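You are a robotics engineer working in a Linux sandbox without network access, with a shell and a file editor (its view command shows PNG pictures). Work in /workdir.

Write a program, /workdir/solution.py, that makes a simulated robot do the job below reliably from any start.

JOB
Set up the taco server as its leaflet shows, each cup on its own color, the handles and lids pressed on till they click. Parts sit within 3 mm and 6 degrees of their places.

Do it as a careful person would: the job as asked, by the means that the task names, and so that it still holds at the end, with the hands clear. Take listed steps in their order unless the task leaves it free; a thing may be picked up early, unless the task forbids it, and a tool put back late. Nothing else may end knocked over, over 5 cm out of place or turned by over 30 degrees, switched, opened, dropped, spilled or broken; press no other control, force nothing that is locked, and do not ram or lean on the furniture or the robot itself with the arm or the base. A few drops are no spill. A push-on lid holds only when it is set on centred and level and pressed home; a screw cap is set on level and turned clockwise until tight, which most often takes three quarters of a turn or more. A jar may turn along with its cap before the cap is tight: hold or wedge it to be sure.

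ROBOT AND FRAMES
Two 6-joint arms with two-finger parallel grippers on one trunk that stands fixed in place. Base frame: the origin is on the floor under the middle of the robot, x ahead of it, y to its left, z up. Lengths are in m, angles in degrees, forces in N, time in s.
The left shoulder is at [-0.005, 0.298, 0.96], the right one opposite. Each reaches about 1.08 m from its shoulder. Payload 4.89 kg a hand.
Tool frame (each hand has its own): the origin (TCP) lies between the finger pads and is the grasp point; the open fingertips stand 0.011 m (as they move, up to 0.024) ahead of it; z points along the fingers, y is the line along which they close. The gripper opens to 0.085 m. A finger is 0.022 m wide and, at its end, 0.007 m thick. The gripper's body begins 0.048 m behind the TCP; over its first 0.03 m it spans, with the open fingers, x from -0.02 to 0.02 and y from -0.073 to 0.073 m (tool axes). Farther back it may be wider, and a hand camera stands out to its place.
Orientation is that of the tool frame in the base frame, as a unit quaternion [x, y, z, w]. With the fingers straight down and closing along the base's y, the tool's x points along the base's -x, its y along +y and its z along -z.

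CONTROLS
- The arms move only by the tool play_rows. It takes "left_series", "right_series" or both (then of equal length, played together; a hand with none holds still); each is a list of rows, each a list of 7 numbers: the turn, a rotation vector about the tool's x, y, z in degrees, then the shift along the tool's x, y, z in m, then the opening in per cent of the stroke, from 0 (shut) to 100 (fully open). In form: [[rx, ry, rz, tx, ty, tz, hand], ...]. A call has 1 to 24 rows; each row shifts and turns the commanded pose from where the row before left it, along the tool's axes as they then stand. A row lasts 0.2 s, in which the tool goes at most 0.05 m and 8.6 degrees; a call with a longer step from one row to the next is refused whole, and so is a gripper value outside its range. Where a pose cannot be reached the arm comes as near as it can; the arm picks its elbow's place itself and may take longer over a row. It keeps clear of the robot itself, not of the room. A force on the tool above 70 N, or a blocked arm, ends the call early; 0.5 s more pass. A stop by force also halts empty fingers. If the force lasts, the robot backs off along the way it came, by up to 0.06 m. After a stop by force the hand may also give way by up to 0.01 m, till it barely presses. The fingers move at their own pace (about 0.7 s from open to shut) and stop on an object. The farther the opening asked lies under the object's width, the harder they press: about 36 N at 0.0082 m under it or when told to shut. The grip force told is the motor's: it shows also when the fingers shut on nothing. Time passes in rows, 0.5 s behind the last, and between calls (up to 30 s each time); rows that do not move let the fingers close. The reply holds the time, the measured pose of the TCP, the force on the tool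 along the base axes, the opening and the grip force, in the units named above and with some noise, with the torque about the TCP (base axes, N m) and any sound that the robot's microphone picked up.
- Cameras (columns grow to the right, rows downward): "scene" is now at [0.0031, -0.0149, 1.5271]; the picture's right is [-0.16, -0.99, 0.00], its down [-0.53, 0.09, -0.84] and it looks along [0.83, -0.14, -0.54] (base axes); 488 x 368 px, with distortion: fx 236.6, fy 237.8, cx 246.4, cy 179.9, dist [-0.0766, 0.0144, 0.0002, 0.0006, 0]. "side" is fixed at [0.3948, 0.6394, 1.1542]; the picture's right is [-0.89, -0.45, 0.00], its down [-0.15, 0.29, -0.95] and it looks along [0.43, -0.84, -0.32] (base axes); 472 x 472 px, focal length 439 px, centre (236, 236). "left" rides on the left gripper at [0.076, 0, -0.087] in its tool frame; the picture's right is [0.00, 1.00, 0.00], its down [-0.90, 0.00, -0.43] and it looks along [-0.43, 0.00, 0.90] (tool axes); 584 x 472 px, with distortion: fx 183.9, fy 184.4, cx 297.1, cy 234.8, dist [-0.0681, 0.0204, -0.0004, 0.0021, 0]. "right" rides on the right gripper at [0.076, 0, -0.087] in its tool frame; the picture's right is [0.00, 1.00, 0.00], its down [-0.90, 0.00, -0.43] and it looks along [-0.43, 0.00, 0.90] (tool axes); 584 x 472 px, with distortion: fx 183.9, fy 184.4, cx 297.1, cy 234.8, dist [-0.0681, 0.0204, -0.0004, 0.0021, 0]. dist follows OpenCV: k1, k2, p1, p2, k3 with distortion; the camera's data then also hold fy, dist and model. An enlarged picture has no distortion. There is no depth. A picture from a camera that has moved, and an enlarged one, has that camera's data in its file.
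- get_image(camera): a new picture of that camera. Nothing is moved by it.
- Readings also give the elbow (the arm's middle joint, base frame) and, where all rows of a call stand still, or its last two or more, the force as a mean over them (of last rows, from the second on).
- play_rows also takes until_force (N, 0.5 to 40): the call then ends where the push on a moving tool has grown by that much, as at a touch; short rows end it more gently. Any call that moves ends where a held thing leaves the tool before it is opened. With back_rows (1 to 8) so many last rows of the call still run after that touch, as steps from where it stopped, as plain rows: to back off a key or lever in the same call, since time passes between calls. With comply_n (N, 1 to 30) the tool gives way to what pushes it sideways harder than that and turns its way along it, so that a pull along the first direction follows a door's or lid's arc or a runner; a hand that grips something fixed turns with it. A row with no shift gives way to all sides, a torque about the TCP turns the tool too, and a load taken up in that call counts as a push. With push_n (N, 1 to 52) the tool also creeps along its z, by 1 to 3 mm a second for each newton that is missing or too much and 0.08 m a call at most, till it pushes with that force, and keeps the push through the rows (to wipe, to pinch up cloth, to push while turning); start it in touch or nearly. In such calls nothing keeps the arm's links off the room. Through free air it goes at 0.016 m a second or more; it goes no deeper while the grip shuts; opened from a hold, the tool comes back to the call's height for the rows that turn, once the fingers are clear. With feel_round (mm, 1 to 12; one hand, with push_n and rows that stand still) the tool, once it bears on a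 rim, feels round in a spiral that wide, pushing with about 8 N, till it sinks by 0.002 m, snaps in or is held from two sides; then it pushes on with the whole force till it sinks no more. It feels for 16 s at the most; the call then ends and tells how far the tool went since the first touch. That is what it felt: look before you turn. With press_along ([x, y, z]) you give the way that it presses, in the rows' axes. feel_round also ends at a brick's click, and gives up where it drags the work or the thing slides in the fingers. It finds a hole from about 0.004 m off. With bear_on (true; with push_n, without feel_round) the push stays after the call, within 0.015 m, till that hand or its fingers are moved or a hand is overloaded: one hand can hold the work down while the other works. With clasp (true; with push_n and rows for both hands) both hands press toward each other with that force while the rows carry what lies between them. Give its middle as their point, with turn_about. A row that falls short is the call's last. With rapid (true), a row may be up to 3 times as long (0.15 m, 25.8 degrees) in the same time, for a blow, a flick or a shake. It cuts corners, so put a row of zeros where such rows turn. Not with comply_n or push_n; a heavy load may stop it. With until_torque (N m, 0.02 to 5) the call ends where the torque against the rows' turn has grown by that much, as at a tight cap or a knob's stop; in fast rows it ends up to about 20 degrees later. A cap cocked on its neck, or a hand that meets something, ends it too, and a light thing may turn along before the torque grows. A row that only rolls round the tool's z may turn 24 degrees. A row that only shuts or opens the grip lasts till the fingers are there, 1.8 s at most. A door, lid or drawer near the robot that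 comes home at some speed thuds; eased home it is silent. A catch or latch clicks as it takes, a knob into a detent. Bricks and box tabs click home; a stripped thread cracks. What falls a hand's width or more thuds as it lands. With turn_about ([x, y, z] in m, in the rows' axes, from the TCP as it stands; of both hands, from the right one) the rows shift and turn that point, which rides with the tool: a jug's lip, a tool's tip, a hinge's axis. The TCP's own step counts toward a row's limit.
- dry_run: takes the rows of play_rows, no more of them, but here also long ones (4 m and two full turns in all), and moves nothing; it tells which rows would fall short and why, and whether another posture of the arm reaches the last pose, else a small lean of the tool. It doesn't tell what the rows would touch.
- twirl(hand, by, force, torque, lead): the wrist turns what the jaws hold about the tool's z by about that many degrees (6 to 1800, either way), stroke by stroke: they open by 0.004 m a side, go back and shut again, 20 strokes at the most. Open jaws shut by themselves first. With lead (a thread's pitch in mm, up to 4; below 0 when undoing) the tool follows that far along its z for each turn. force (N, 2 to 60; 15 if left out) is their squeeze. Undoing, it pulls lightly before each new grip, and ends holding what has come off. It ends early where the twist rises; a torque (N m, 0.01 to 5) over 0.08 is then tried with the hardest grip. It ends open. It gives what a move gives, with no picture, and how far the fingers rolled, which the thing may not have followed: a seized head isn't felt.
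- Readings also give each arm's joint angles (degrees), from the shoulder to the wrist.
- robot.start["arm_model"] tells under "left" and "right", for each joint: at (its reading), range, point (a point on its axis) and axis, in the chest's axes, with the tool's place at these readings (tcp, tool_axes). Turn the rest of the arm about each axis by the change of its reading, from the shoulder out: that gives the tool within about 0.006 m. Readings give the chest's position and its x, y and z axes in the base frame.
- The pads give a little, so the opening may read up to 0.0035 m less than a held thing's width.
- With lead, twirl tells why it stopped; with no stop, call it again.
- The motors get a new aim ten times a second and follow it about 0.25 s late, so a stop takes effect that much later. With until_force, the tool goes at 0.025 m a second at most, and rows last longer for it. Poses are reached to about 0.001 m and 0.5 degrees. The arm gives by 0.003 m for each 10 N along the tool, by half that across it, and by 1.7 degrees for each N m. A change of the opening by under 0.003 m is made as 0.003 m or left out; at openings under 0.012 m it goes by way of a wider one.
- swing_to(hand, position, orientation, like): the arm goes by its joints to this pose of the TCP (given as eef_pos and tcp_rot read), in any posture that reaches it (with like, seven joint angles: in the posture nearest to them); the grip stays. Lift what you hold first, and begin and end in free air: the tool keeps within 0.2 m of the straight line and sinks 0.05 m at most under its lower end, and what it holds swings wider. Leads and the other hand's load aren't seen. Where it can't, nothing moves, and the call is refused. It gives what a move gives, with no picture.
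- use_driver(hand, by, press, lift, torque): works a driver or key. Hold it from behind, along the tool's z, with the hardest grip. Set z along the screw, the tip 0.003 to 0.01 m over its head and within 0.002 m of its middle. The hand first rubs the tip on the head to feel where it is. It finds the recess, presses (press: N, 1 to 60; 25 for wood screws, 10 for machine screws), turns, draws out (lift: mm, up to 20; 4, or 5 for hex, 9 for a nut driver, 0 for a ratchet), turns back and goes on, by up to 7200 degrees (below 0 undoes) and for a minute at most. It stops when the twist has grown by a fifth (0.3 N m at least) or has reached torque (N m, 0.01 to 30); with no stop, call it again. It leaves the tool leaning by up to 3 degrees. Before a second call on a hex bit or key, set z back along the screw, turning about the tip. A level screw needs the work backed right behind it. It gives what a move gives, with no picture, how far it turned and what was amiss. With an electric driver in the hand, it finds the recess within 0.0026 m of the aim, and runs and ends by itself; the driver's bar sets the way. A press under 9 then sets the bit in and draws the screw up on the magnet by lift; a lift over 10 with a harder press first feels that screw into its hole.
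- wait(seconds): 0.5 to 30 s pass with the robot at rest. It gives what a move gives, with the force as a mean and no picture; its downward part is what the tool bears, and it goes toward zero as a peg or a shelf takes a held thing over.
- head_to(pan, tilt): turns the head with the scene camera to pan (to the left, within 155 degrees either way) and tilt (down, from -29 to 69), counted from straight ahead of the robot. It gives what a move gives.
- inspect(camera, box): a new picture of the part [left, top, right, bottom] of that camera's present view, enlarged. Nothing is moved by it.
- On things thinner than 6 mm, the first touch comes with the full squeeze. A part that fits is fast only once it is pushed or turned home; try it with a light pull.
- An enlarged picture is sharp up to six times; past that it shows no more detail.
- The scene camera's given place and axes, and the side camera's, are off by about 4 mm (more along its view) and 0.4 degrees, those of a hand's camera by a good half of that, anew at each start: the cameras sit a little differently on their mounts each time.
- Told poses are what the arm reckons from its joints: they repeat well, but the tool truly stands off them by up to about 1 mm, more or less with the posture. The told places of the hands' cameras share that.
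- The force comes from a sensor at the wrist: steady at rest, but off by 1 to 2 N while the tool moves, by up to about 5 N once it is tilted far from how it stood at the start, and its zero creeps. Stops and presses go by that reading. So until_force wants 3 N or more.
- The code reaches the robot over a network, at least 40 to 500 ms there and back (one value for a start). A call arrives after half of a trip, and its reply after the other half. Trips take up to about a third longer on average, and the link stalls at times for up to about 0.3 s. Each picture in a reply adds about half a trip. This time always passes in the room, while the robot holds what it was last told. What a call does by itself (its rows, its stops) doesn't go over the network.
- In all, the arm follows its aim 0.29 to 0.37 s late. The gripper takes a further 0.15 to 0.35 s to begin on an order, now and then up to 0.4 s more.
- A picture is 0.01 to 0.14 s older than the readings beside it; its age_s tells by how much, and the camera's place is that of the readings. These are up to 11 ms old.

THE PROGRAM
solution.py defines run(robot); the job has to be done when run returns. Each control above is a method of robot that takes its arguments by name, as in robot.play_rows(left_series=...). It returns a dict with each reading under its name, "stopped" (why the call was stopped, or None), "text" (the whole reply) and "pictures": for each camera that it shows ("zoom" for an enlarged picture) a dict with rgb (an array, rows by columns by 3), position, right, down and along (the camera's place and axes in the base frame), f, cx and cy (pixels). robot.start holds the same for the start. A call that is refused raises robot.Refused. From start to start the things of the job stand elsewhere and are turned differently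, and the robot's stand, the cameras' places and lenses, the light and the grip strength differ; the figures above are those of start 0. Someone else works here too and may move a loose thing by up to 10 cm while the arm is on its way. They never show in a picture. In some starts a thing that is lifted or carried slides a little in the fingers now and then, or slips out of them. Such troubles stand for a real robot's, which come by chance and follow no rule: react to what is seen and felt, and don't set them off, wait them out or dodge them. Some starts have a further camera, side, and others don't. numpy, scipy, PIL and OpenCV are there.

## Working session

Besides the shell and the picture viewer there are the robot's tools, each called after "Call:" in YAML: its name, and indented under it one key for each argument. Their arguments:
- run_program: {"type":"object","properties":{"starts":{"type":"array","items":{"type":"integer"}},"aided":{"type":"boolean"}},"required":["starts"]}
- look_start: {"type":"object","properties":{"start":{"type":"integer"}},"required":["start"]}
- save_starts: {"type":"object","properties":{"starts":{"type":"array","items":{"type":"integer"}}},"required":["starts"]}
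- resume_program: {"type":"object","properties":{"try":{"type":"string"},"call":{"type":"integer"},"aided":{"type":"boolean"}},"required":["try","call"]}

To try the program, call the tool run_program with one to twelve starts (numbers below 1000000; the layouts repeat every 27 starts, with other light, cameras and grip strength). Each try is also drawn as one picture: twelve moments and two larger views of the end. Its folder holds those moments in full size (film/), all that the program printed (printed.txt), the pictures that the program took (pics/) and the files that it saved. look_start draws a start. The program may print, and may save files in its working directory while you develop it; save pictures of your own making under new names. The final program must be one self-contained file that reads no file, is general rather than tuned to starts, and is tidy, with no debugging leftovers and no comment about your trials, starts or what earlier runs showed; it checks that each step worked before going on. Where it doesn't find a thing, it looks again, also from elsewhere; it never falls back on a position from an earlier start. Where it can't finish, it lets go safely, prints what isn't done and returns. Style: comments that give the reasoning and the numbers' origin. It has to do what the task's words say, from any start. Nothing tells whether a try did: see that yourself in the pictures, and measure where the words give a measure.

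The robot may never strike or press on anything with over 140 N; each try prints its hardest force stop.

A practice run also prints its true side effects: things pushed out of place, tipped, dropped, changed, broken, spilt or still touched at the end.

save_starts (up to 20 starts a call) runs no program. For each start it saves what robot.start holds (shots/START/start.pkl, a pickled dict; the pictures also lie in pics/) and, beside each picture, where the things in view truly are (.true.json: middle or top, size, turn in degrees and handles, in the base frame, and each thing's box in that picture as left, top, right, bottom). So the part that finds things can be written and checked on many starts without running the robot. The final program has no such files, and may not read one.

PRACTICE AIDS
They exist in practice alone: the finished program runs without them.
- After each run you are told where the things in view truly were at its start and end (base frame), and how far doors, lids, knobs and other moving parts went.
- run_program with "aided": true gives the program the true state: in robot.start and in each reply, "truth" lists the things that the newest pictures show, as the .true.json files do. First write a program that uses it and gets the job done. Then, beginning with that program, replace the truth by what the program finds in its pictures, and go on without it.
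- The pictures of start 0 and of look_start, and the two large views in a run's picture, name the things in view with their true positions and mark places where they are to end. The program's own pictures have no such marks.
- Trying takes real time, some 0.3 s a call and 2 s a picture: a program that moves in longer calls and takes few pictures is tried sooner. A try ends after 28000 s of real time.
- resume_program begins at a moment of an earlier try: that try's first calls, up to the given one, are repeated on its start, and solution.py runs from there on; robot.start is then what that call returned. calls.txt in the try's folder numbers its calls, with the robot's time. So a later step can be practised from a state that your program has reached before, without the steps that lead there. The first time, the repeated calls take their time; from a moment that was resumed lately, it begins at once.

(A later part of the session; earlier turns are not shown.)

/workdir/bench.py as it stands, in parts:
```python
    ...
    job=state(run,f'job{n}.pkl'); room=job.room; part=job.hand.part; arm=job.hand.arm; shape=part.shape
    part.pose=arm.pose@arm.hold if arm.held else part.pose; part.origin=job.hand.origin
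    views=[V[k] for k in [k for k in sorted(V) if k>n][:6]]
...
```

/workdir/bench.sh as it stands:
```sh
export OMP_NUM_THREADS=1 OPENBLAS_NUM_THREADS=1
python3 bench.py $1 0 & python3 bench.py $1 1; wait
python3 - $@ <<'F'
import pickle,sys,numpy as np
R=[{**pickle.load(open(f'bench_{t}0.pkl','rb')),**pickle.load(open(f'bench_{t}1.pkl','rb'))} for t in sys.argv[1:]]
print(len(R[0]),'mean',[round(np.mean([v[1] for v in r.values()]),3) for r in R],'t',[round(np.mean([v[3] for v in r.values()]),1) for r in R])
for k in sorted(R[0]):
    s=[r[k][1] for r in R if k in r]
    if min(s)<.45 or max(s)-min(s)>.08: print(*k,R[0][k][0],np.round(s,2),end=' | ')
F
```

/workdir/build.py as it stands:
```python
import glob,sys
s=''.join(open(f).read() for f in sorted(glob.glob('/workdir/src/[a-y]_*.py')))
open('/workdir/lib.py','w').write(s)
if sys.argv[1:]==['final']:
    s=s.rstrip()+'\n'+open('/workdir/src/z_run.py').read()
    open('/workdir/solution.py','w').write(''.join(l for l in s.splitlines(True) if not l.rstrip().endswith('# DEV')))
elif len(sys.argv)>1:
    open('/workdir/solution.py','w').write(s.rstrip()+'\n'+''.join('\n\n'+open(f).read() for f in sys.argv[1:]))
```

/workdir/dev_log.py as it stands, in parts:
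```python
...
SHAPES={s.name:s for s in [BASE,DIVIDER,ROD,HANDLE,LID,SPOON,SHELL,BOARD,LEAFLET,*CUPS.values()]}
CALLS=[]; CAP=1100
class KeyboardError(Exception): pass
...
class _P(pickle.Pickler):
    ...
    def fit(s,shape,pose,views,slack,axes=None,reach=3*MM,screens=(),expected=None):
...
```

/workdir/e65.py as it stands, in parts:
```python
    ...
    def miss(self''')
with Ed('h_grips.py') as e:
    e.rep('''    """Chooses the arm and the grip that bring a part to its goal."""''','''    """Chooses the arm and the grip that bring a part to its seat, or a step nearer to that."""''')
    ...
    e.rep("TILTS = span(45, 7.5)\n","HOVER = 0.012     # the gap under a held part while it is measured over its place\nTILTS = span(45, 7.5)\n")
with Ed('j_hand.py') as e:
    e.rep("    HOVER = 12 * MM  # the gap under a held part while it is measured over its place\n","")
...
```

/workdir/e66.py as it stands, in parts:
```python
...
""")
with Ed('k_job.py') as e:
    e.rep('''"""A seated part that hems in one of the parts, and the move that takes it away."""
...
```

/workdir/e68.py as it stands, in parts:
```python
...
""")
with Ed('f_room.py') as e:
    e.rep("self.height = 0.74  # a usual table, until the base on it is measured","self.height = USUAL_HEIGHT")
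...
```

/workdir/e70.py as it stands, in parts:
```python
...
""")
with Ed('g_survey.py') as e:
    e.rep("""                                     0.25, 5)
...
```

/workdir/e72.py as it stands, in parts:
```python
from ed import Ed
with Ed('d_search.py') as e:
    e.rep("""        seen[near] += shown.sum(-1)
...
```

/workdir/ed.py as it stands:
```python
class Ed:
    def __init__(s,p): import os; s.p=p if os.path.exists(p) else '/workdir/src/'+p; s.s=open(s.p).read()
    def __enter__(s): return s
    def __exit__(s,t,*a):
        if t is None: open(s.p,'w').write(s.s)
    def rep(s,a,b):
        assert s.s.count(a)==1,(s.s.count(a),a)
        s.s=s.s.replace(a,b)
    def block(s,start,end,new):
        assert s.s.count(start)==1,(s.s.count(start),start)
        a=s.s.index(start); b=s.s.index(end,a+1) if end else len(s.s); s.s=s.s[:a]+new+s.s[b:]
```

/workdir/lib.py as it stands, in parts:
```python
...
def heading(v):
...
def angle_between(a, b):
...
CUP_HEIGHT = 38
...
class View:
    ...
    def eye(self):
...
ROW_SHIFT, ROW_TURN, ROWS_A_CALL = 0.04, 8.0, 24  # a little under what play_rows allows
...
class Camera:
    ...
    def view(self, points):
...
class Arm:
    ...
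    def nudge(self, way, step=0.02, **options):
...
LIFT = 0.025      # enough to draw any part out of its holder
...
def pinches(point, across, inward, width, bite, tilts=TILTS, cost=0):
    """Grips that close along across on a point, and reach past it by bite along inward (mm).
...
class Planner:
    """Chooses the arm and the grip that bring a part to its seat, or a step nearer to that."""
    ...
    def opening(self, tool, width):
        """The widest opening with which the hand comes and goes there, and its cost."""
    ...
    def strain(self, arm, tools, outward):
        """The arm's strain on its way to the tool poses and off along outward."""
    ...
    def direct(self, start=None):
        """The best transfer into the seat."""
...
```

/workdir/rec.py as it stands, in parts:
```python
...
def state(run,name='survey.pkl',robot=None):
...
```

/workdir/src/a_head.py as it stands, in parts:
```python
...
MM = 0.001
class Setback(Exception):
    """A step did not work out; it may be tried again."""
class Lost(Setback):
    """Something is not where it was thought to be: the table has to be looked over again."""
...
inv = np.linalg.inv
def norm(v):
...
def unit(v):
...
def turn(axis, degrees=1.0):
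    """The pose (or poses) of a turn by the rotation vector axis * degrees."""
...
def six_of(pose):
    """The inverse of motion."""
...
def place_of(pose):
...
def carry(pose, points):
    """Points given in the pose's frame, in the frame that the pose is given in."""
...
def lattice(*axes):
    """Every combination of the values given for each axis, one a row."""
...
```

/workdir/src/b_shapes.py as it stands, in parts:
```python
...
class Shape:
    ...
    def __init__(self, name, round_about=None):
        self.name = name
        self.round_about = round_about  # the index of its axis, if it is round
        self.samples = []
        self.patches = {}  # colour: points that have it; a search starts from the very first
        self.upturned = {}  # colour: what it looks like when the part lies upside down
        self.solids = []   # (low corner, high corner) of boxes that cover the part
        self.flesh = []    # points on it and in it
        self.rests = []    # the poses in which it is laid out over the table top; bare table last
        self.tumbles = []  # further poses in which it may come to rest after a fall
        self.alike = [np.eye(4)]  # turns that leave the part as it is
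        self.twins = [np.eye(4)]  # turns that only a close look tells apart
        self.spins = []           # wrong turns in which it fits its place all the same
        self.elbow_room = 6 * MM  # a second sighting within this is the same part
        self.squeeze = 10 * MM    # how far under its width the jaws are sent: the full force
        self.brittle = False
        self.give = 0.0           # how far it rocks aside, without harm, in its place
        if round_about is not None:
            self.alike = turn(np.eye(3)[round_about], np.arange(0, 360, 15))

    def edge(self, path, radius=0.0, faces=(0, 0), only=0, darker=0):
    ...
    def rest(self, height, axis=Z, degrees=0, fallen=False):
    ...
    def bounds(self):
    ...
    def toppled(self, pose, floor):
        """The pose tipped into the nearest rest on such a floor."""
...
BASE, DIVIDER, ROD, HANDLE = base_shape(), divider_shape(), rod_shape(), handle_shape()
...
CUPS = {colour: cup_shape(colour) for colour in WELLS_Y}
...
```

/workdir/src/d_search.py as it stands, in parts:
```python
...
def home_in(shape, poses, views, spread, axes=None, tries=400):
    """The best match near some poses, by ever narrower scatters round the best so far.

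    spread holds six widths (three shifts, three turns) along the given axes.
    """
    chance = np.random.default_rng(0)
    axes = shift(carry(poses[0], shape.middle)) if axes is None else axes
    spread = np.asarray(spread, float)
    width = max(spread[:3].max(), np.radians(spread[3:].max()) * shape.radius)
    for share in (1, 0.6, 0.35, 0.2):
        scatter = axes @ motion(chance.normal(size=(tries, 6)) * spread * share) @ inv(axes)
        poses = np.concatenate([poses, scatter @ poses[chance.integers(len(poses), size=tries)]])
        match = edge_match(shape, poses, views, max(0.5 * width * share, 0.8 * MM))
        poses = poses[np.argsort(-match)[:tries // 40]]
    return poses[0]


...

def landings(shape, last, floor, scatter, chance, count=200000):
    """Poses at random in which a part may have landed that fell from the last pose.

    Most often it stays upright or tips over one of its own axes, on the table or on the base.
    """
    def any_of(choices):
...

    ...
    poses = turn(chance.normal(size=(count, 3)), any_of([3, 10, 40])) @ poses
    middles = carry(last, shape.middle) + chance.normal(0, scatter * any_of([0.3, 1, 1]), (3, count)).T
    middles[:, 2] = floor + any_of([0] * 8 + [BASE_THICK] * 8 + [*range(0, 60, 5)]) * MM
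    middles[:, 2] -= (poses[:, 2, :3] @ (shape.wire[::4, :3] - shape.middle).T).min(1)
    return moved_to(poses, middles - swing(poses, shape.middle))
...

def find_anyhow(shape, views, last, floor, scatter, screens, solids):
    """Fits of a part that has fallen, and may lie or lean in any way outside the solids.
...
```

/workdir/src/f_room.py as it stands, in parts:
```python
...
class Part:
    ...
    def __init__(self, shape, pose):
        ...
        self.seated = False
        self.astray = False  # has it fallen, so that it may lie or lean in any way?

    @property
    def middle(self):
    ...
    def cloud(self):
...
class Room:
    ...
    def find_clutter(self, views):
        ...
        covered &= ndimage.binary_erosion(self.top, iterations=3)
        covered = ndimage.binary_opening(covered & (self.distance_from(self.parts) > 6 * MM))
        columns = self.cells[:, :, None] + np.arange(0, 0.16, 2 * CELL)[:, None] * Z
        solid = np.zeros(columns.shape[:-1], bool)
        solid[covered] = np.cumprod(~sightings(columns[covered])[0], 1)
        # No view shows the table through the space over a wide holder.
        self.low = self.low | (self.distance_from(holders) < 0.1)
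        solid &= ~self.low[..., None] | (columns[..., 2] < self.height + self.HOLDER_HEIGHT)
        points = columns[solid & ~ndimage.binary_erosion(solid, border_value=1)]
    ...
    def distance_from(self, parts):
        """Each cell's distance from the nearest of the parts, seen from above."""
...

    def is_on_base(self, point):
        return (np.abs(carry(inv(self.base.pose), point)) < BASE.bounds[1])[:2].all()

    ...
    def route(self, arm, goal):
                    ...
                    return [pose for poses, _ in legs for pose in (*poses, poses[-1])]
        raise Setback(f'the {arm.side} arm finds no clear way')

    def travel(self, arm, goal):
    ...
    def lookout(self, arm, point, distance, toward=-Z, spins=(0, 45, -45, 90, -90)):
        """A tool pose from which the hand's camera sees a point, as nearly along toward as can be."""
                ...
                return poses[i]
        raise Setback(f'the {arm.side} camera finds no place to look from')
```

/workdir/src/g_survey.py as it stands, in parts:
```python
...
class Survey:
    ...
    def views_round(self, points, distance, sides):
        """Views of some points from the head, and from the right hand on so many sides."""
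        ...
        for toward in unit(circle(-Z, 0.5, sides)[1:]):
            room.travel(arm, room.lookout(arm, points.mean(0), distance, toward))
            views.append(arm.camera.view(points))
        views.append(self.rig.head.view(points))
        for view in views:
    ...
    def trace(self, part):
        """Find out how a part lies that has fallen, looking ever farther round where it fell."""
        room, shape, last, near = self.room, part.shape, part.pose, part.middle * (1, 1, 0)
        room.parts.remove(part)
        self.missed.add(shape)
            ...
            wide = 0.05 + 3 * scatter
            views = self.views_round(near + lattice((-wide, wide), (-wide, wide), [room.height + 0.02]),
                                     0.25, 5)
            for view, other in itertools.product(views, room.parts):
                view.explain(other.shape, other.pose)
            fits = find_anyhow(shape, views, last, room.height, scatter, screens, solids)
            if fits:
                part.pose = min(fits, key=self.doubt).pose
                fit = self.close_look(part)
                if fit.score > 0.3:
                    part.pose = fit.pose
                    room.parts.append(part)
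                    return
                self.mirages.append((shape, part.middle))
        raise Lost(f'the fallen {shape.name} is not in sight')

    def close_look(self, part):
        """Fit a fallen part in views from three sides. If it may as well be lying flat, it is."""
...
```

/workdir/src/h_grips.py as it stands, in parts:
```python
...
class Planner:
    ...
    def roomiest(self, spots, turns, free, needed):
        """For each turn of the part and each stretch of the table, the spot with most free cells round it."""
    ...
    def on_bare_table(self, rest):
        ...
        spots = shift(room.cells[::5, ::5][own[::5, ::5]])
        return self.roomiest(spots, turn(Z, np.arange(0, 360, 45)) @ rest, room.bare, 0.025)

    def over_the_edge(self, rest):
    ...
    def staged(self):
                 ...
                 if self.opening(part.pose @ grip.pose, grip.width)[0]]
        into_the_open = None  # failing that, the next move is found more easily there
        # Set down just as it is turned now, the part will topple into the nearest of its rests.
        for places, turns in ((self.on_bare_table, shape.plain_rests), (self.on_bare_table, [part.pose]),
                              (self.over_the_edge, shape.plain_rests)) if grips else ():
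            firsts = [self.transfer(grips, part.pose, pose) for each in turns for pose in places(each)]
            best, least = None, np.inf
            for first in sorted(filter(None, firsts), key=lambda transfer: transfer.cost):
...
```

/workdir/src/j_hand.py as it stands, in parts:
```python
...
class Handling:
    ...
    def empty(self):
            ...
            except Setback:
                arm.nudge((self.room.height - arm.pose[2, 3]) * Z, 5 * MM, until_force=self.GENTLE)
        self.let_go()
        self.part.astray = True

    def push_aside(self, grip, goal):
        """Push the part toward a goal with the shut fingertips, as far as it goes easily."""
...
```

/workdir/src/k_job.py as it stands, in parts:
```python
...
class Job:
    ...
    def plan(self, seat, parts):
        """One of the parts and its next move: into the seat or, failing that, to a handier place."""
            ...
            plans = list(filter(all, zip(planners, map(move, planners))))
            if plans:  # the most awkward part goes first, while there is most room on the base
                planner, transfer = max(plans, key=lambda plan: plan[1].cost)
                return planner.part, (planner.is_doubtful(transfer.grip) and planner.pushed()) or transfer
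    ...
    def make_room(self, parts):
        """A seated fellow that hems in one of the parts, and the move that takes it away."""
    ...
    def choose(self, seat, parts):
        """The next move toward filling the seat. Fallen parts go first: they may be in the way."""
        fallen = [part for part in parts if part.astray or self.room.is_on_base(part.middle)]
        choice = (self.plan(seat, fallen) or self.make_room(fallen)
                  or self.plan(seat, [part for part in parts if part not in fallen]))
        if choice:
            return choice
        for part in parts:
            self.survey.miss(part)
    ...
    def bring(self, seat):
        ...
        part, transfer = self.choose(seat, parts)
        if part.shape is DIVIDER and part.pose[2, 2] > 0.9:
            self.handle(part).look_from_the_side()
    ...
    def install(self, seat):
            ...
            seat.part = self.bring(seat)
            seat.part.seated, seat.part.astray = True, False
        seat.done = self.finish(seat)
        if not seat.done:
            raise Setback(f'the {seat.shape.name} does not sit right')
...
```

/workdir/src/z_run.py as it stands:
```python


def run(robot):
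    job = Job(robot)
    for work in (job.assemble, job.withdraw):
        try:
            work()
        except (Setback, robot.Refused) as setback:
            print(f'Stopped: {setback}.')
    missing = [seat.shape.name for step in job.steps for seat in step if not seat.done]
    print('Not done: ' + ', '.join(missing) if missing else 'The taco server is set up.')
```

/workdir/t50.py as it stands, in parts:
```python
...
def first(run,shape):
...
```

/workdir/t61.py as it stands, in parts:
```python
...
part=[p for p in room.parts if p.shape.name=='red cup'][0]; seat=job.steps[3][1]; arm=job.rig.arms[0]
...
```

```bash
cd /workdir && cat > e73.py <<'EOF'
from ed import Ed
with Ed('d_search.py') as e:
    e.rep('''def landings(shape, last, floor, scatter, chance, count=200000):
    """Poses at random in which a part may have landed that fell from the last pose.
''','''def landings(shape, last, trail, floor, scatter, chance, count=200000):
    """Poses at random in which a part may have landed that fell at the last pose or along its trail.
''')
    e.rep('''(3, count)).T
''','''(3, count)).T
    middles += any_of([0, 0, 0, 0, 0.25, 0.5, 0.75, 1])[:, None] * trail
''')
    e.rep('def find_anyhow(shape, views, last, floor,','def find_anyhow(shape, views, last, trail, floor,')
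    e.rep('''    chance = np.random.default_rng(0)
    poses = np.concatenate([[last], landings(shape, last, floor, scatter, chance)])''',
'''    chance = np.random.default_rng(int(scatter / MM))
    poses = np.concatenate([[last], landings(shape, last, trail, floor, scatter, chance)])''')
with Ed('f_room.py') as e:
    e.rep('''lean in any way?
''','''lean in any way?
        self.trail = 0 * Z   # from its pose, the stretch along which it may have left the hand
''')
    e.rep('''    def is_on_base(self, point):
        return (np.abs(carry(inv(self.base.pose), point)) < BASE.bounds[1])[:2].all()''',
'''    def is_on_base(self, points):
        """Does a point, or any of several, lie over the base?"""
        return (np.abs(carry(inv(self.base.pose), points)) < BASE.bounds[1])[..., :2].all(-1).any()''')
    e.rep('''        covered = ndimage.binary_opening(covered & (self.distance_from(self.parts) > 6 * MM))
''','''        # A cup's strong colour tints the table round it.
        cups = [part for part in self.parts if part.shape in CUPS.values()]
        self.low = self.low | (self.distance_from(holders) < 0.1)
        covered &= self.low | (self.distance_from([self.base, *cups]) > 0.035)
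        covered = ndimage.binary_opening(covered & (self.distance_from(self.parts) > 6 * MM))
''')
    e.rep('''wide holder.
        self.low = self.low | (self.distance_from(holders) < 0.1)
''','''wide holder.
''')
with Ed('g_survey.py') as e:
    e.rep('''        room, shape, last, near = self.room, part.shape, part.pose, part.middle * (1, 1, 0)
''','''        room, shape, last, looks = self.room, part.shape, part.pose, []
        ends = (part.middle + [[0 * Z], [0.7 * part.trail]]) * (1, 1, 0)
''')
    e.rep('''            views = self.views_round(near + lattice((-wide, wide), (-wide, wide), [room.height + 0.02]),
                                     0.25, 5)
''','''            square = lattice((-wide, wide), (-wide, wide), [room.height + 0.02])
            views = self.views_round(np.vstack(ends + square), 0.25, 5)
''')
    e.rep('views, last, room.height,','views, last, part.trail, room.height,')
    e.rep('''                fit = self.close_look(part)
                if fit.score > 0.3:
                    part.pose = fit.pose
                    room.parts.append(part)
                    return
                self.mirages.append((shape, part.middle))
        raise Lost(f'the fallen {shape.name} is not in sight')
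''','''                looks.append(self.close_look(part))
                if looks[-1].score > 0.5:
                    break
                if looks[-1].score < 0.3:
                    self.mirages.append((shape, part.middle))
                    looks.pop()
        if not looks:
            raise Lost(f'the fallen {shape.name} is not in sight')
        part.pose, part.trail = max(looks, key=lambda fit: fit.score).pose, 0 * Z
        room.parts.append(part)
''')
    e.rep('''            room.travel(arm, room.lookout(arm, points.mean(0), distance, toward))
            views.append(arm.camera.view(points))
''','''            with suppress(Blocked):
                room.travel(arm, room.lookout(arm, points.mean(0), distance, toward))
                views.append(arm.camera.view(points))
''')
with Ed('f_room.py') as e:
    e.rep("raise Setback(f'the {arm.side} arm finds no clear way')","raise Blocked(f'the {arm.side} arm finds no clear way')")
    e.rep("raise Setback(f'the {arm.side} camera finds","raise Blocked(f'the {arm.side} camera finds")
with Ed('j_hand.py') as e:
    e.rep('''                arm.nudge((self.room.height - arm.pose[2, 3]) * Z, 5 * MM, until_force=self.GENTLE)
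''','''                arm.nudge((self.room.height - arm.pose[2, 3]) * Z, 5 * MM, until_force=self.GENTLE)
        else:  # the hand runs on for up to three rows after a loss
            back = place_of(self.origin - arm.pose @ arm.hold) * (1, 1, 0)
            self.part.trail = unit(back) * min(norm(back), 3 * ROW_SHIFT)
''')
with Ed('h_grips.py') as e:
    e.rep('''        return self.roomiest(spots, turn(Z, np.arange(0, 360, 45)) @ rest, room.bare, 0.025)
''','''        upright_drum = self.part.shape.round_about == 2 and abs(rest[2, 2]) > 0.99
        yaws = np.arange(0, 360, 360 if upright_drum else 45)
        return self.roomiest(spots, turn(Z, yaws) @ rest, room.bare, 0.025)
''')
    e.rep('''        into_the_open = None  # failing that, the next move is found more easily there
        # Set down just as it is turned now, the part will topple into the nearest of its rests.
        for places, turns in ((self.on_bare_table, shape.plain_rests), (self.on_bare_table, [part.pose]),
                              (self.over_the_edge, shape.plain_rests)) if grips else ():
            firsts = [self.transfer(grips, part.pose, pose) for each in turns for pose in places(each)]
''','''        # A part that leans, or is held by one end, turns in the jaws: it might fall off the table's edge.
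        flat = norm(six_of(inv(part.pose) @ shape.toppled(part.pose, 0))[3:]) < 4
        sure = [grip for grip in grips if flat and abs(carry(inv(grip.pose), shape.middle)[0]) < 0.02]
        into_the_open = None  # failing that, the next move is found more easily there
        # Set down just as it is turned now, the part will topple into the nearest of its rests.
        for places, turns, grips in ((self.on_bare_table, shape.plain_rests, grips),
                                     (self.on_bare_table, [part.pose], grips),
                                     (self.over_the_edge, shape.plain_rests, sure)):
            firsts = [self.transfer(grips, part.pose, pose)
                      for each in turns if grips for pose in places(each)]
''')
with Ed('k_job.py') as e:
    e.rep('''            if plans:  # the most awkward part goes first, while there is most room on the base
                planner, transfer = max(plans, key=lambda plan: plan[1].cost)''',
'''            if plans:  # the most awkward part goes first, while there is most room on the base
                planner, transfer = max(plans, key=lambda plan: (plan[0].part.astray, plan[1].cost))''')
    e.rep('''        """The next move toward filling the seat. Fallen parts go first: they may be in the way."""
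        fallen = [part for part in parts if part.astray or self.room.is_on_base(part.middle)]
        choice = (self.plan(seat, fallen) or self.make_room(fallen)
                  or self.plan(seat, [part for part in parts if part not in fallen]))
        if choice:
            return choice
''','''        """The next move toward filling the seat. What has fallen on the base goes first."""
        in_the_way = [part for part in parts if self.room.is_on_base(part.cloud()[:, :3])]
        for group in (in_the_way, [part for part in parts if part not in in_the_way]):
            choice = self.plan(seat, group) or self.make_room(group)
            if choice:
                return choice
''')
    e.rep("if part.shape is DIVIDER and part.pose[2, 2] > 0.9:","if part in parts and part.shape is DIVIDER and part.pose[2, 2] > 0.9:")
    e.rep('''            seat.part.seated, seat.part.astray = True, False
''','''            seat.part.seated, seat.part.astray = True, False
            self.upset = any(part.astray for part in self.room.parts)  # it may have leant on this one
''')
EOF
python3 e73.py; sed -n 1,50p src/a_head.py; sed -n 140,165p src/b_shapes.py; cat t61.py t59.py
```

```text
"""Set up the taco server as its leaflet shows.

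The leaflet's order is kept: four dividers into the slots, the tie rod through
them, two handles, three cups, three lids, three spoons, three shells.

Every part is known by a wire model of its edges. Parts are found by matching
these models to enlarged pictures and measured by fitting them to the edges:
once before the grasp, once in the hand over their place, and once after the
release. Grasps and routes are chosen against a model of the arms and of all
that was seen on the table. Lengths are in metres and angles in degrees, but the
parts' drawings are in millimetres. A pose is a 4 x 4 matrix.
"""
import itertools
from collections import defaultdict, namedtuple
from functools import cache, cached_property

import cv2
import numpy as np
from scipy import ndimage
from scipy.optimize import least_squares
from scipy.spatial import KDTree
from scipy.spatial.transform import Rotation

MM = 0.001


class Setback(Exception):
    """A step did not work out; it may be tried again."""


class Lost(Setback):
    """Something is not where it was thought to be: the table has to be looked over again."""


# --------------------------------------------------------------------------
# Poses
# --------------------------------------------------------------------------

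X, Y, Z = np.eye(3)
# The tool with its fingers down and its camera on the robot's side.
DOWN = np.diag([-1.0, 1.0, -1.0, 1.0])
inv = np.linalg.inv


def norm(v):
    return np.linalg.norm(v, axis=-1)


def unit(v):
    v = np.asarray(v, float)
    def grounded(self, pose, floor):
        """The pose raised or lowered till the part touches a floor of that height."""
        return shift((floor - carry(pose, self.body)[:, 2].min()) * Z) @ pose

    def toppled(self, pose, floor):
        """The pose tipped into the nearest rest on such a floor."""
        ups = [(rest @ alike)[2, :3] for rest in self.plain_rests for alike in self.alike]
        up, middle = max(swing(pose, np.array(ups)), key=lambda up: up[2]), carry(pose, self.middle)
        return self.grounded(shift(middle) @ turn_onto(up, Z) @ shift(-middle) @ pose, floor)


def line(start, end, count):
    return np.linspace(start, end, count + 1)


def filling(low, high, step):
    return lattice(*[np.linspace(a, b, int((b - a) / step) + 2) for a, b in zip(low, high)])


def circle(centre, radius, count, axis=Z):
    first = np.roll(np.abs(axis), 1) * radius
    return centre + swing(turn(axis, np.linspace(0, 360, count + 1)), first)


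def base_shape():
    shape = Shape('base')
from rec import *
job=state('034_start55','job1.pkl'); room=job.room
part=[p for p in room.parts if p.shape.name=='red cup'][0]; seat=job.steps[3][1]; arm=job.rig.arms[0]
pl=Planner(room,part,seat); G=GRIPS[part.shape]; takes=part.pose@np.array([g.pose for g in G])
reach=np.isfinite(arm.posture(takes)[2]); ok=np.isfinite(pl.strain(arm,takes,LIFT*Z))
print(len(G),reach.sum(),room.allows(arm,takes).sum(),ok.sum())
for i in np.flatnonzero(reach):
    t=takes[i]; cl=room.clutter; 
    print(i,'tilt %.0f head %.0f'%(angle_between(t[:3,2],-Z),heading(t[:3,2])),'camup',t[2,0]>0,ok[i],pl.opening(t,G[i].width),'gap clutter %.1f'%(1e3*gap_to(cl,t,hand_boxes(.06),.02)),'parts %.1f'%(1e3*gap_to(np.vstack([p.cloud() for p in room.parts if p is not part]),t,hand_boxes(.06),.02)))
c=room.clutter; c=c[norm(c[:,:2]-part.middle[:2])<.15]; print(len(c),c.min(0),c.max(0))
# re-run the first stock-taking of recorded runs and compare with what was found then
from rec import *
import re
for run in sys.argv[1:]:
    V,F=rec(run); n=min(k for k in [int(re.findall(r"job(\d+)",f)[0]) for f in glob.glob(f"runs/{run}/job*.pkl")] if k>1); job=state(run,f'job{n}.pkl'); room=job.room
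    old=[(p.shape,p.middle) for p in room.parts]
    ks=[k for k in sorted(V) if k<=n][-16:]; views=[V[k] for k in ks]; t=time.time(); job.survey.sort_out(views)
    worst=max((min(norm(m-p.middle) for s,m in old if s is p.shape),p.shape.name) for p in room.parts)
    print(run,len(old),len(room.parts),'%.1f mm %s'%(worst[0]*1e3,worst[1]),'%.0fs'%(time.time()-t),flush=True)
    dump(job,f'runs/{run}/job1.pkl')
```

```bash
cd /workdir && cat > e74.py <<'EOF'
from ed import Ed
with Ed('a_head.py') as e:
    e.rep('from functools','from contextlib import suppress\nfrom functools')
    e.rep('''class Lost(''','''class Blocked(Setback):
    """No clear way leads to a place; nothing has moved."""


class Lost(''')
with Ed('h_grips.py') as e:
    e.rep("0))[3:]) < 4","0))[3:]) < 8")
EOF
python3 e74.py; python3 build.py; sed -i 's/part.origin=job.hand.origin/b=place_of(job.hand.origin-part.pose)*(1,1,0); part.trail=unit(b)*min(norm(b),.12)/' bench.py; sed -n 50,56p src/a_head.py; python3 t59.py 034_start55; python3 t61.py
```

```text
def norm(v):
    return np.linalg.norm(v, axis=-1)


def unit(v):
    v = np.asarray(v, float)
    return v / np.maximum(norm(v), 1e-12)[..., None]
034_start55 23 23 0.6 mm shell 55s
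720 20 6 6
0 tilt 55 head 1 camup False False (np.float64(0.062), 8) gap clutter 20.0 parts 3.1
1 tilt 55 head 1 camup True False (np.float64(0.062), 8) gap clutter 20.0 parts 3.1
2 tilt 44 head 1 camup False True (np.float64(0.062), 8) gap clutter 20.0 parts 2.6
3 tilt 44 head 1 camup True True (np.float64(0.062), 8) gap clutter 20.0 parts 2.6
30 tilt 55 head 16 camup False False (np.float64(0.066), 0) gap clutter 20.0 parts 10.6
31 tilt 55 head 16 camup True False (np.float64(0.066), 0) gap clutter 20.0 parts 10.6
320 tilt 55 head -29 camup True False (None, inf) gap clutter 16.3 parts -9.5
321 tilt 55 head -29 camup False False (None, inf) gap clutter 16.3 parts -9.5
349 tilt 44 head -14 camup False True (None, inf) gap clutter 20.0 parts -7.2
351 tilt 55 head -14 camup False False (None, inf) gap clutter 20.0 parts -5.9
378 tilt 44 head 1 camup True True (np.float64(0.062), 8) gap clutter 20.0 parts 2.6
379 tilt 44 head 1 camup False True (np.float64(0.062), 8) gap clutter 20.0 parts 2.6
380 tilt 55 head 1 camup True False (np.float64(0.062), 8) gap clutter 20.0 parts 3.1
381 tilt 55 head 1 camup False False (np.float64(0.062), 8) gap clutter 20.0 parts 3.1
410 tilt 55 head 16 camup True False (np.float64(0.066), 0) gap clutter 20.0 parts 10.6
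411 tilt 55 head 16 camup False False (np.float64(0.066), 0) gap clutter 20.0 parts 10.6
660 tilt 55 head -29 camup False False (None, inf) gap clutter 16.3 parts -9.5
661 tilt 55 head -29 camup True False (None, inf) gap clutter 16.3 parts -9.5
690 tilt 55 head -14 camup False False (None, inf) gap clutter 20.0 parts -5.9
692 tilt 44 head -14 camup False True (None, inf) gap clutter 20.0 parts -7.2
266 [ 1.15 -0.6   0.74  0.  ] [ 1.24 -0.5   0.89  0.  ]
```

```bash
cd /workdir && cat > t72.py <<'EOF'
from rec import *
job=state('034_start55','job1.pkl'); room=job.room
part=[p for p in room.parts if p.shape.name=='red cup'][0]; seat=job.steps[3][1]; arm=job.rig.arms[0]
pl=Planner(room,part,seat); G0=list(pinches((0, 0, CUP_HEIGHT), Y, -Z, 54, 16, np.arange(30,58,3)))[::2]
G=[g._replace(pose=turn(Z,a)@g.pose) for a in range(0,360,5) for g in G0]
takes=part.pose@np.array([g.pose for g in G]); ok=np.isfinite(pl.strain(arm,takes,LIFT*Z))
for i in np.flatnonzero(ok):
    t=takes[i]; o=pl.opening(t,G[i].width)
    if o[0]: print('t%.0f h%.0f c%d'%(angle_between(t[:3,2],-Z),heading(t[:3,2]),o[1]),end=' | ')
t=time.time(); print(pl.direct().cost,time.time()-t)
EOF
python3 t72.py; cat dry.sh; (bash bench.sh e a d) 
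```

```text
t45 h1 c8 | t48 h1 c8 | t51 h1 c8 | t45 h6 c0 | t48 h6 c0 | t51 h6 c0 | t54 h6 c0 | 98.17604212152258 0.773735523223877
(timeout 500 python3 -u dry.py 010_start0 013_start{1,2,7} 014_start3 >o1.txt 2>&1 & timeout 500 python3 -u dry.py 013_start{9,11,13,17} 014_start6 >o2.txt 2>&1; wait); cat o1.txt o2.txt
41 mean [np.float64(0.678), np.float64(0.676), np.float64(0.679)] t [np.float64(15.4), np.float64(13.7), np.float64(16.1)]
032_start33 164 tie rod [0.44 0.44 0.45] | 032_start40 272 tie rod [0.37 0.37 0.37] | 032_start41 55 divider [0.69 0.69 0.61] | 033_start67 205 white cup [0.7  0.72 0.37] | 034_start45 558 shell [0.68 0.19 0.68] | 034_start54 448 spoon [0.38 0.83 0.83] | 
```

```bash
cd /workdir && cat > e75.py <<'EOF'
from ed import Ed
with Ed('b_shapes.py') as e:
    e.rep('''        if round_about is not None:
            self.alike = turn(np.eye(3)[round_about], np.arange(0, 360, 15))''','''        if round_about is not None:  # an odd number of turns, so that opposite grips fall in between
            self.alike = turn(np.eye(3)[round_about], np.arange(25) * 360 / 25)''')
EOF
python3 e75.py; python3 build.py; bash dry.sh 2>&1 | cut -c1-250
```

```text
010_start0 313 117 1838 24s
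013_start1 295 115 1646 16s
013_start2 304 116 1716 23s
013_start7 308 116 1807 21s
014_start3 295 115 1633 15s
013_start9 305 116 1730 25s
013_start11 363 117 1838 40s
013_start13 307 115 1931 16s
013_start17 307 116 1759 22s
014_start6 296 115 1640 15s
```

```bash
cd /workdir && sed -i 's/CAP=1100/CAP=1600/' dev_log.py && python3 build.py dev_log.py dev_job.py && df -h /workdir | tail -1 && du -sh runs
```

```text
/dev/vda        252G  9.7G   72G  12% /
8.0G	runs
```

Call:
run_program:
  starts: [55,56,71,45]
  aided: true

```text
start 55: the program ran to its end; ended at 4009 s after 1463 calls; force stops 0; side effects: none; picture: runs/037_start55/film.png
truly, at the start (base frame, m): taco server base middle [0.742, -0.315, 0.75], turned -91.0 degrees; rack divider middle [0.685, 0.028, 0.77], turned -78.0 degrees; rack divider middle [0.693, -0.007, 0.77], turned -78.0 degrees; rack divider middle [0.7, -0.042, 0.77], turned -78.0 degrees; rack divider middle [0.707, -0.078, 0.77], turned -78.0 degrees; taco shell middle [0.912, 0.08, 0.767], turned -99.0 degrees; taco shell middle [0.908, -0.053, 0.775], turned -85.0 degrees; taco shell middle [0.913, -0.107, 0.775], turned -85.0 degrees; tie rod middle [0.896, -0.359, 0.766], turned 177.0 degrees; guacamole cup middle [0.742, -0.655, 0.759], turned 15.0 degrees; dip spoon middle [0.933, -0.421, 0.79], turned -93.0 degrees; salsa cup middle [1.106, -0.61, 0.759], turned -35.0 degrees; dip spoon middle [0.931, -0.456, 0.79], turned -93.0 degrees; sour cream cup middle [1.051, -0.734, 0.759], turned 152.0 degrees; dip spoon middle [0.93, -0.491, 0.79], turned -93.0 degrees; carrying handle middle [0.942, -0.247, 0.771], turned -3.0 degrees
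truly, at the end (base frame, m): taco server base middle [0.742, -0.315, 0.75], turned -91.0 degrees; rack divider middle [0.742, -0.335, 0.776], turned -91.0 degrees; rack divider middle [0.742, -0.291, 0.776], turned -91.0 degrees; rack divider middle [0.743, -0.247, 0.776], turned -91.0 degrees; rack divider middle [0.744, -0.203, 0.776], turned -91.0 degrees; taco shell middle [0.912, 0.08, 0.767], turned -99.0 degrees; taco shell middle [0.908, -0.053, 0.775], turned -85.0 degrees; taco shell middle [0.913, -0.107, 0.775], turned -85.0 degrees; tie rod middle [0.812, -0.274, 0.785], turned 179.0 degrees; guacamole cup middle [0.805, -0.392, 0.77], turned 70.0 degrees; dip spoon middle [0.933, -0.421, 0.79], turned -93.0 degrees; salsa cup middle [1.101, -0.575, 0.759], turned -44.0 degrees; dip spoon middle [0.931, -0.456, 0.79], turned -93.0 degrees; sour cream cup middle [1.137, -0.752, 0.759], turned 155.0 degrees; dip spoon middle [0.93, -0.491, 0.79], turned -93.0 degrees; carrying handle middle [0.74, -0.463, 0.774], turned -91.0 degrees
194 white cup is not where it was. | 225 no white cup is in sight and in reach. | 268 no white cup is in sight and in reach. | 311 no white cup is in sight and in reach. | 378 no white cup is in sight and in reach. | 449 no white cup is in sight and in reach. | 492 no white cup is in sight and in reach. | 535 no white cup is in sight and in reach. | 602 no white cup is in sight and in reach. | 657 no white cup is in sight and in reach. | 719 held thing left tool. | 791 no red cup is in sight and in reach. | 875 no red cup is in sight and in reach. | 949 no red cup is in sight and in reach. | 1035 no red cup is in sight and in reach. | 1097 no red cup is in sight and in reach. | 1171 no red cup is in sight and in reach. | 1233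 no red cup is in sight and in reach. | 1295 no red cup is in sight and in reach. | 1381 no red cup is in sight and in reach. | 1462 Stopped: a step cannot be finished | 1463 ['white cup'] |

start 56: the program ran to its end; ended at 2017 s after 905 calls; force stops 0; side effects: taco shell0 broken; bit~0/0 is still touched; picture: runs/037_start56/film.png
truly, at the start (base frame, m): taco server base middle [0.754, -0.328, 0.75], turned -89.0 degrees; rack divider middle [0.696, -0.011, 0.77], turned -86.0 degrees; rack divider middle [0.698, -0.047, 0.77], turned -86.0 degrees; rack divider middle [0.701, -0.083, 0.77], turned -86.0 degrees; rack divider middle [0.703, -0.119, 0.77], turned -86.0 degrees; taco shell middle [0.918, 0.013, 0.775], turned -124.0 degrees; taco shell middle [0.888, -0.032, 0.775], turned -124.0 degrees; taco shell middle [0.858, -0.077, 0.775], turned -124.0 degrees; tie rod middle [0.892, -0.338, 0.766], turned -179.0 degrees; guacamole cup middle [0.644, -0.705, 0.759], turned -72.0 degrees; dip spoon middle [0.933, -0.397, 0.79], turned -89.0 degrees; salsa cup middle [0.923, -0.534, 0.759], turned 98.0 degrees; dip spoon middle [0.933, -0.432, 0.79], turned -89.0 degrees; sour cream cup middle [0.757, -0.652, 0.759], turned 0.0 degrees; dip spoon middle [0.933, -0.467, 0.79], turned -89.0 degrees; carrying handle middle [0.978, -0.263, 0.747], turned -176.0 degrees
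truly, at the end (base frame, m): taco server base middle [0.754, -0.328, 0.75], turned -89.0 degrees; rack divider middle [0.754, -0.348, 0.776], turned -89.0 degrees; rack divider middle [0.753, -0.304, 0.776], turned -89.0 degrees; rack divider middle [0.753, -0.26, 0.776], turned -89.0 degrees; rack divider middle [0.752, -0.216, 0.776], turned -89.0 degrees; taco shell middle [-1.0, -5.5, -59.972], turned -89.0 degrees; taco shell middle [0.753, -0.326, 0.787], turned -89.0 degrees; taco shell middle [0.752, -0.282, 0.787], turned -89.0 degrees; tie rod middle [0.822, -0.285, 0.785], turned -179.0 degrees; guacamole cup middle [0.819, -0.403, 0.77], turned -7.0 degrees; dip spoon middle [0.692, -0.449, 0.791], turned -89.0 degrees; salsa cup middle [0.756, -0.404, 0.77], turned 134.0 degrees; dip spoon middle [0.756, -0.448, 0.791], turned -89.0 degrees; sour cream cup middle [0.692, -0.405, 0.77], turned 23.0 degrees; dip spoon middle [0.82, -0.447, 0.791], turned -89.0 degrees; carrying handle middle [0.756, -0.476, 0.774], turned -89.0 degrees
181 held thing left tool. | 509 shell is not in its place. | 563 fallen shell is not in sight. | 594 shell is not where it was. | 648 fallen shell is not in sight. | 679 shell is not where it was. | 733 fallen shell is not in sight. | 765 shell is not where it was. | 819 fallen shell is not in sight. | 850 shell is not where it was. | 904 fallen shell is not in sight. | 904 Stopped: a step cannot be finished | 905 ['shell'] |

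start 71: the program ran to its end; ended at 1244 s after 543 calls; force stops 0; side effects: none; picture: runs/037_start71/film.png
truly, at the start (base frame, m): taco server base middle [0.728, -0.323, 0.75], turned -95.0 degrees; rack divider middle [0.716, 0.009, 0.77], turned -94.0 degrees; rack divider middle [0.714, -0.026, 0.77], turned -94.0 degrees; rack divider middle [0.711, -0.062, 0.77], turned -94.0 degrees; rack divider middle [0.709, -0.098, 0.77], turned -94.0 degrees; taco shell middle [0.873, 0.01, 0.775], turned -89.0 degrees; taco shell middle [0.874, -0.044, 0.775], turned -89.0 degrees; taco shell middle [0.874, -0.098, 0.775], turned -89.0 degrees; tie rod middle [0.908, -0.34, 0.766], turned -180.0 degrees; guacamole cup middle [0.865, -0.635, 0.759], turned 88.0 degrees; dip spoon middle [0.948, -0.4, 0.79], turned -90.0 degrees; salsa cup middle [0.671, -0.591, 0.759], turned -16.0 degrees; dip spoon middle [0.948, -0.435, 0.79], turned -90.0 degrees; sour cream cup middle [0.981, -0.546, 0.759], turned -136.0 degrees; dip spoon middle [0.948, -0.47, 0.79], turned -90.0 degrees; carrying handle middle [1.006, -0.114, 0.747], turned -164.0 degrees
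truly, at the end (base frame, m): taco server base middle [0.727, -0.322, 0.75], turned -95.0 degrees; rack divider middle [0.726, -0.342, 0.776], turned -95.0 degrees; rack divider middle [0.729, -0.298, 0.776], turned -95.0 degrees; rack divider middle [0.733, -0.254, 0.776], turned -94.0 degrees; rack divider middle [0.736, -0.211, 0.776], turned -94.0 degrees; taco shell middle [0.733, -0.232, 0.787], turned -94.0 degrees; taco shell middle [0.727, -0.32, 0.787], turned -95.0 degrees; taco shell middle [0.731, -0.276, 0.787], turned -94.0 degrees; tie rod middle [0.799, -0.286, 0.785], turned 176.0 degrees; guacamole cup middle [0.785, -0.403, 0.77], turned 69.0 degrees; dip spoon middle [0.717, -0.442, 0.791], turned -95.0 degrees; salsa cup middle [0.722, -0.398, 0.77], turned 3.0 degrees; dip spoon middle [0.782, -0.447, 0.791], turned -94.0 degrees; sour cream cup middle [0.658, -0.393, 0.77], turned -125.0 degrees; dip spoon middle [0.654, -0.436, 0.791], turned -95.0 degrees; carrying handle middle [0.739, -0.175, 0.774], turned 85.0 degrees
150 handle did not come along. | 205 handle did not come along. | 543 ALL DONE |

start 45: the program ran to its end; ended at 1104 s after 512 calls; force stops 0; side effects: none; picture: runs/037_start45/film.png
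truly, at the start (base frame, m): taco server base middle [0.752, -0.316, 0.75], turned -93.0 degrees; rack divider middle [0.72, 0.016, 0.77], turned -105.0 degrees; rack divider middle [0.711, -0.018, 0.77], turned -105.0 degrees; rack divider middle [0.701, -0.053, 0.77], turned -105.0 degrees; rack divider middle [0.692, -0.088, 0.77], turned -105.0 degrees; taco shell middle [0.919, 0.032, 0.775], turned -96.0 degrees; taco shell middle [0.914, -0.022, 0.775], turned -96.0 degrees; taco shell middle [0.909, -0.076, 0.775], turned -96.0 degrees; tie rod middle [0.908, -0.34, 0.766], turned -180.0 degrees; guacamole cup middle [0.729, -0.567, 0.759], turned -12.0 degrees; dip spoon middle [0.948, -0.4, 0.79], turned -90.0 degrees; salsa cup middle [0.791, -0.741, 0.759], turned 35.0 degrees; dip spoon middle [0.948, -0.435, 0.79], turned -90.0 degrees; sour cream cup middle [0.651, -0.711, 0.759], turned 148.0 degrees; dip spoon middle [0.948, -0.47, 0.79], turned -90.0 degrees; carrying handle middle [0.948, -0.225, 0.771], turned 0.0 degrees
truly, at the end (base frame, m): taco server base middle [0.75, -0.316, 0.75], turned -93.0 degrees; rack divider middle [0.749, -0.336, 0.776], turned -93.0 degrees; rack divider middle [0.752, -0.292, 0.776], turned -93.0 degrees; rack divider middle [0.754, -0.248, 0.776], turned -93.0 degrees; rack divider middle [0.756, -0.205, 0.776], turned -93.0 degrees; taco shell middle [0.756, -0.226, 0.787], turned -93.0 degrees; taco shell middle [0.751, -0.314, 0.787], turned -93.0 degrees; taco shell middle [0.753, -0.269, 0.787], turned -93.0 degrees; tie rod middle [0.821, -0.278, 0.785], turned 177.0 degrees; guacamole cup middle [0.81, -0.396, 0.77], turned -31.0 degrees; dip spoon middle [0.68, -0.433, 0.791], turned -93.0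 degrees; salsa cup middle [0.746, -0.392, 0.77], turned 78.0 degrees; dip spoon middle [0.743, -0.436, 0.791], turned -93.0 degrees; sour cream cup middle [0.682, -0.388, 0.77], turned 175.0 degrees; dip spoon middle [0.807, -0.44, 0.791], turned -93.0 degrees; carrying handle middle [0.758, -0.168, 0.774], turned -93.0 degrees
193 handle is not in its place. | 300 jaws missed lid. | 512 ALL DONE |
```

```bash
cd /workdir && grep '^==\|^!!\|^>>' runs/037_start56/log.txt | tail -22 | head -12 | cut -c1-150; cat lg.sh; bash lg.sh 037_start56 478 510 175
```

```text
== shell 474
>> shell tilt 0 at [ 0.859 -0.078  0.774] seat(r w34 t0>0 c46) 0s
!! Trying again: the shell is not in its place.
!! Trying again: the fallen shell is not in sight.
== shell 592
>> shell tilt 0 at [ 0.757 -0.237  0.795] seat(r w34 t0>0 c45) 0s
!! Trying again: the shell is not where it was.
!! Trying again: the fallen shell is not in sight.
== shell 677
>> shell tilt 0 at [ 0.758 -0.237  0.795] seat(r w34 t7>7 c62) 0s
!! Trying again: the shell is not where it was.
!! Trying again: the fallen shell is not in sight.
# lg.sh RUN from to
awk -v a=$2 -v b=$3 '/^[0-9]/{n=$1} /^==/{n=$NF+1} n>=a && n<=b' runs/$1/log.txt | sed "s/{'until_force': \([0-9]*\)}/u\1/; s/best_fit<//; s/'press_along': \[[^]]*\],\?//; s/the force on the tool changed.*/force/; s/ (right hand)//; s/; the commanded pose is now the measured one//; s/  */ /g; s/0\.\([0-9]\)/.\1/g" | cut -c1-${4:-200}
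478 r 4 54.3 u10 [.8581, -.0776, .8187] F [.3, .6, .0] w .0468 .1 
479 r 1 44.7 [.8581, -.0776, .8188] F [.6, .8, .5] w .0376 .0 
480 r 1 4.6 [.8581, -.0776, .8187] F [.3, .5, .5] w .0348 .0 
481 r 1 44.5 [.8581, -.0776, .8188] F [.8, .7, .3] w .0376 .1 
482 r 1 4.4 [.8581, -.0776, .8188] F [.5, .6, .2] w .0348 .0 
483 r 1 44.3 [.8581, -.0776, .8188] F [.7, .6, .2] w .0376 .0 
484 r 1 4.2 [.8581, -.0776, .8188] F [.4, .8, .3] w .0344 1.2 
485 r 1 44.1 [.8581, -.0776, .8188] F [.6, .9, .2] w .0372 .1 
486 r 1 4.0 [.8581, -.0776, .8188] F [-.1, .8, .4] w .0344 .1 
487 r 1 43.9 [.8581, -.0776, .8188] F [.6, .9, .2] w .0372 .2 
488 r 1 39.8 [.8581, -.0776, .8187] F [.6, .8, .2] w .0344 .1 
489 r 1 43.7 [.8581, -.0776, .8188] F [.2, 1.0, .1] w .0372 .1 
490 r 1 39.6 [.8581, -.0776, .8188] F [.5, .5, .8] w .034 1.6 
491 r 1 43.5 [.8581, -.0776, .8188] F [.5, .8, .5] w .0368 .1 
492 r 1 39.4 [.8581, -.0776, .8188] F [.6, .8, .2] w .0344 .9 
493 r 1 43.3 [.8581, -.0776, .8188] F [.3, 1.1, -.1] w .0372 .0 
494 r 1 39.2 [.8581, -.0776, .8188] F [.5, .8, .5] w .034 2.1 
495 r 1 43.2 [.8581, -.0776, .8188] F [.4, .5, .6] w .0368 .1 
496 r 1 39.1 [.8581, -.0776, .8188] F [.0, .9, .4] w .034 2.8 
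497 r 5 39.1 [.8583, -.0779, .8433] F [-.1, 1.0, -.7] w .034 2.7 
498 r 13 39.1 [.7521, -.2827, .8731] F [.3, .6, -.1] w .034 3.2 
 fit base views_on_base .89 [48] [-0. -.2 -.1 0. 0. -0. ]
 fit base views_on_base .89 [48] [ 0. -.3 -.1 0. 0. -.1]
 fit base align<views_on_base .58 [186] [-0. .4 .4 -0. -0. 0. ]
 fit shell sight .62 [72, 75] [ .3 0. -.1 0. -0. -0. ]
 fit shell sight .63 [73, 75] [ .3 -.1 -.6 -.4 -0. -0. ]
501 r 2 39.1 [.7522, -.2825, .8659] F [.5, 1.1, .5] w .034 2.6 
502 r 13 39.1 {'until_force': 3.5} [.7522, -.2826, .8313] F [.8, .6, -.1] w .0344 3.0 crash 
 to go .1
503 r 1 46.1 [.7519, -.283, .8315] F [.4, .8, .3] w .0396 .1 
504 r 7 46.1 [.7518, -.2834, .8819] F [.0, 1.1, .1] w .0396 .0 
 fit base views_on_base .81 [114] [ .1 .3 .1 0. -0. 0. ]
 fit base views_on_base .81 [113] [ .1 .3 .1 0. -0. 0. ]
 fit base align<views_on_base .59 [194] [ 0. .1 .1 -0. -0. 0. ]
 fit shell is_home .64 [88, 86] [-.4 .2 -.4 -.1 -0. .2]
 fit shell is_home .66 [88, 85] [-.2 .1 -1. -.5 -.3 .4]
 misfit shell [-0. -.7 -.3] .3
507 r 7 46.1 [.8055, -.3301, .941] F [.7, .6, .2] w .0396 .0 
 fit base views_on_base .82 [136] [-0. -.2 0. 0. -0. -0. ]
 fit base views_on_base .81 [136] [-.1 -.2 0. 0. -0. -0. ]
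 fit base align<views_on_base .64 [210] [ 0. .3 .3 -0. -0. 0. ]
 fit divider is_home .73 [70, 72] [ .2 .1 -0. -0. -0. -.1]
 fit divider is_home .73 [70, 72] [ .4 .1 -.1 -0. -.2 -.1]
 misfit divider [ .2 0. -0. ] .8
 fit divider is_home .64 [70, 75] [ 0. 0. -0. -0. 0. 0.]
 fit divider is_home .65 [70, 74] [ 0. -0. -.2 -.1 .1 0. ]
 misfit divider [-0. -.1 -0. ] .6
 fit divider is_home .68 [67, 73] [0. .1 0. .1 0. 0. ]
 fit divider is_home .67 [67, 74] [-.1 .2 .1 .2 .2 .1]
 misfit divider [ .1 -0. -.2] .2
 fit divider is_home .68 [65, 99] [-.1 0. -0. -0. -0. -0. ]
 fit divider is_home .68 [65, 99] [-0. 0. -0. -0. -.1 -0. ]
 misfit divider [ .3 0. -.2] .2
 fit tie rod is_home .48 [56, 48] [ 0. 0. -0. -0. -0. -.1]
 fit tie rod is_home .48 [56, 47] [-0. -.2 .2 -0. -.3 -.3]
 misfit tie rod [-.2 .2 -.7] .3
 fit spoon is_home .78 [33, 48] [ 0. 0. -0. 0. -0. -0.]
 fit spoon is_home .82 [33, 48] [ .2 .2 -0. .2 -.2 -.1]
 misfit spoon [-.3 .4 -.4] .5
 fit spoon is_home .60 [42, 46] [-0. .1 -.1 0. 0. -0. ]
 fit spoon is_home .62 [42, 46] [-.1 .7 -0. .9 -0. -0. ]
 misfit spoon [-.2 -.1 -.6] .4
 fit spoon is_home .65 [48, 45] [ 0. -.1 -.1 .1 0. 0. ]
 fit spoon is_home .67 [48, 45] [-.3 .1 -.2 .2 .4 -0. ]
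 misfit spoon [ .5 -.3 -1. ] .6
 fit shell is_home .16 [94, 98] [ .1 .1 0. -0. -.1 .1]
 fit shell is_home .27 [108, 84] [-1.5 2. -.2 -.3 -2.2 .2]
!! Trying again: the shell is not in its place.
 fit shell is_home .72 [88, 84] [-0. 0. -.1 -0. -0. 0. ]
 fit shell is_home .72 [88, 84] [ .1 0. -.1 -.3 -.2 0. ]
 misfit shell [ .5 -.7 -.5] .3
 fit shell is_home .71 [92, 86] [ 0. -0. -.1 -0. -0. 0. ]
 fit shell is_home .72 [92, 86] [ .1 -0. -.3 -.3 -.1 .1]
 misfit shell [-0. -.7 -.4] .4
510 r 10 46.1 [.7833, -.31, .9112] F [1.2, -.3, -1.1] w .0396 .2 
```

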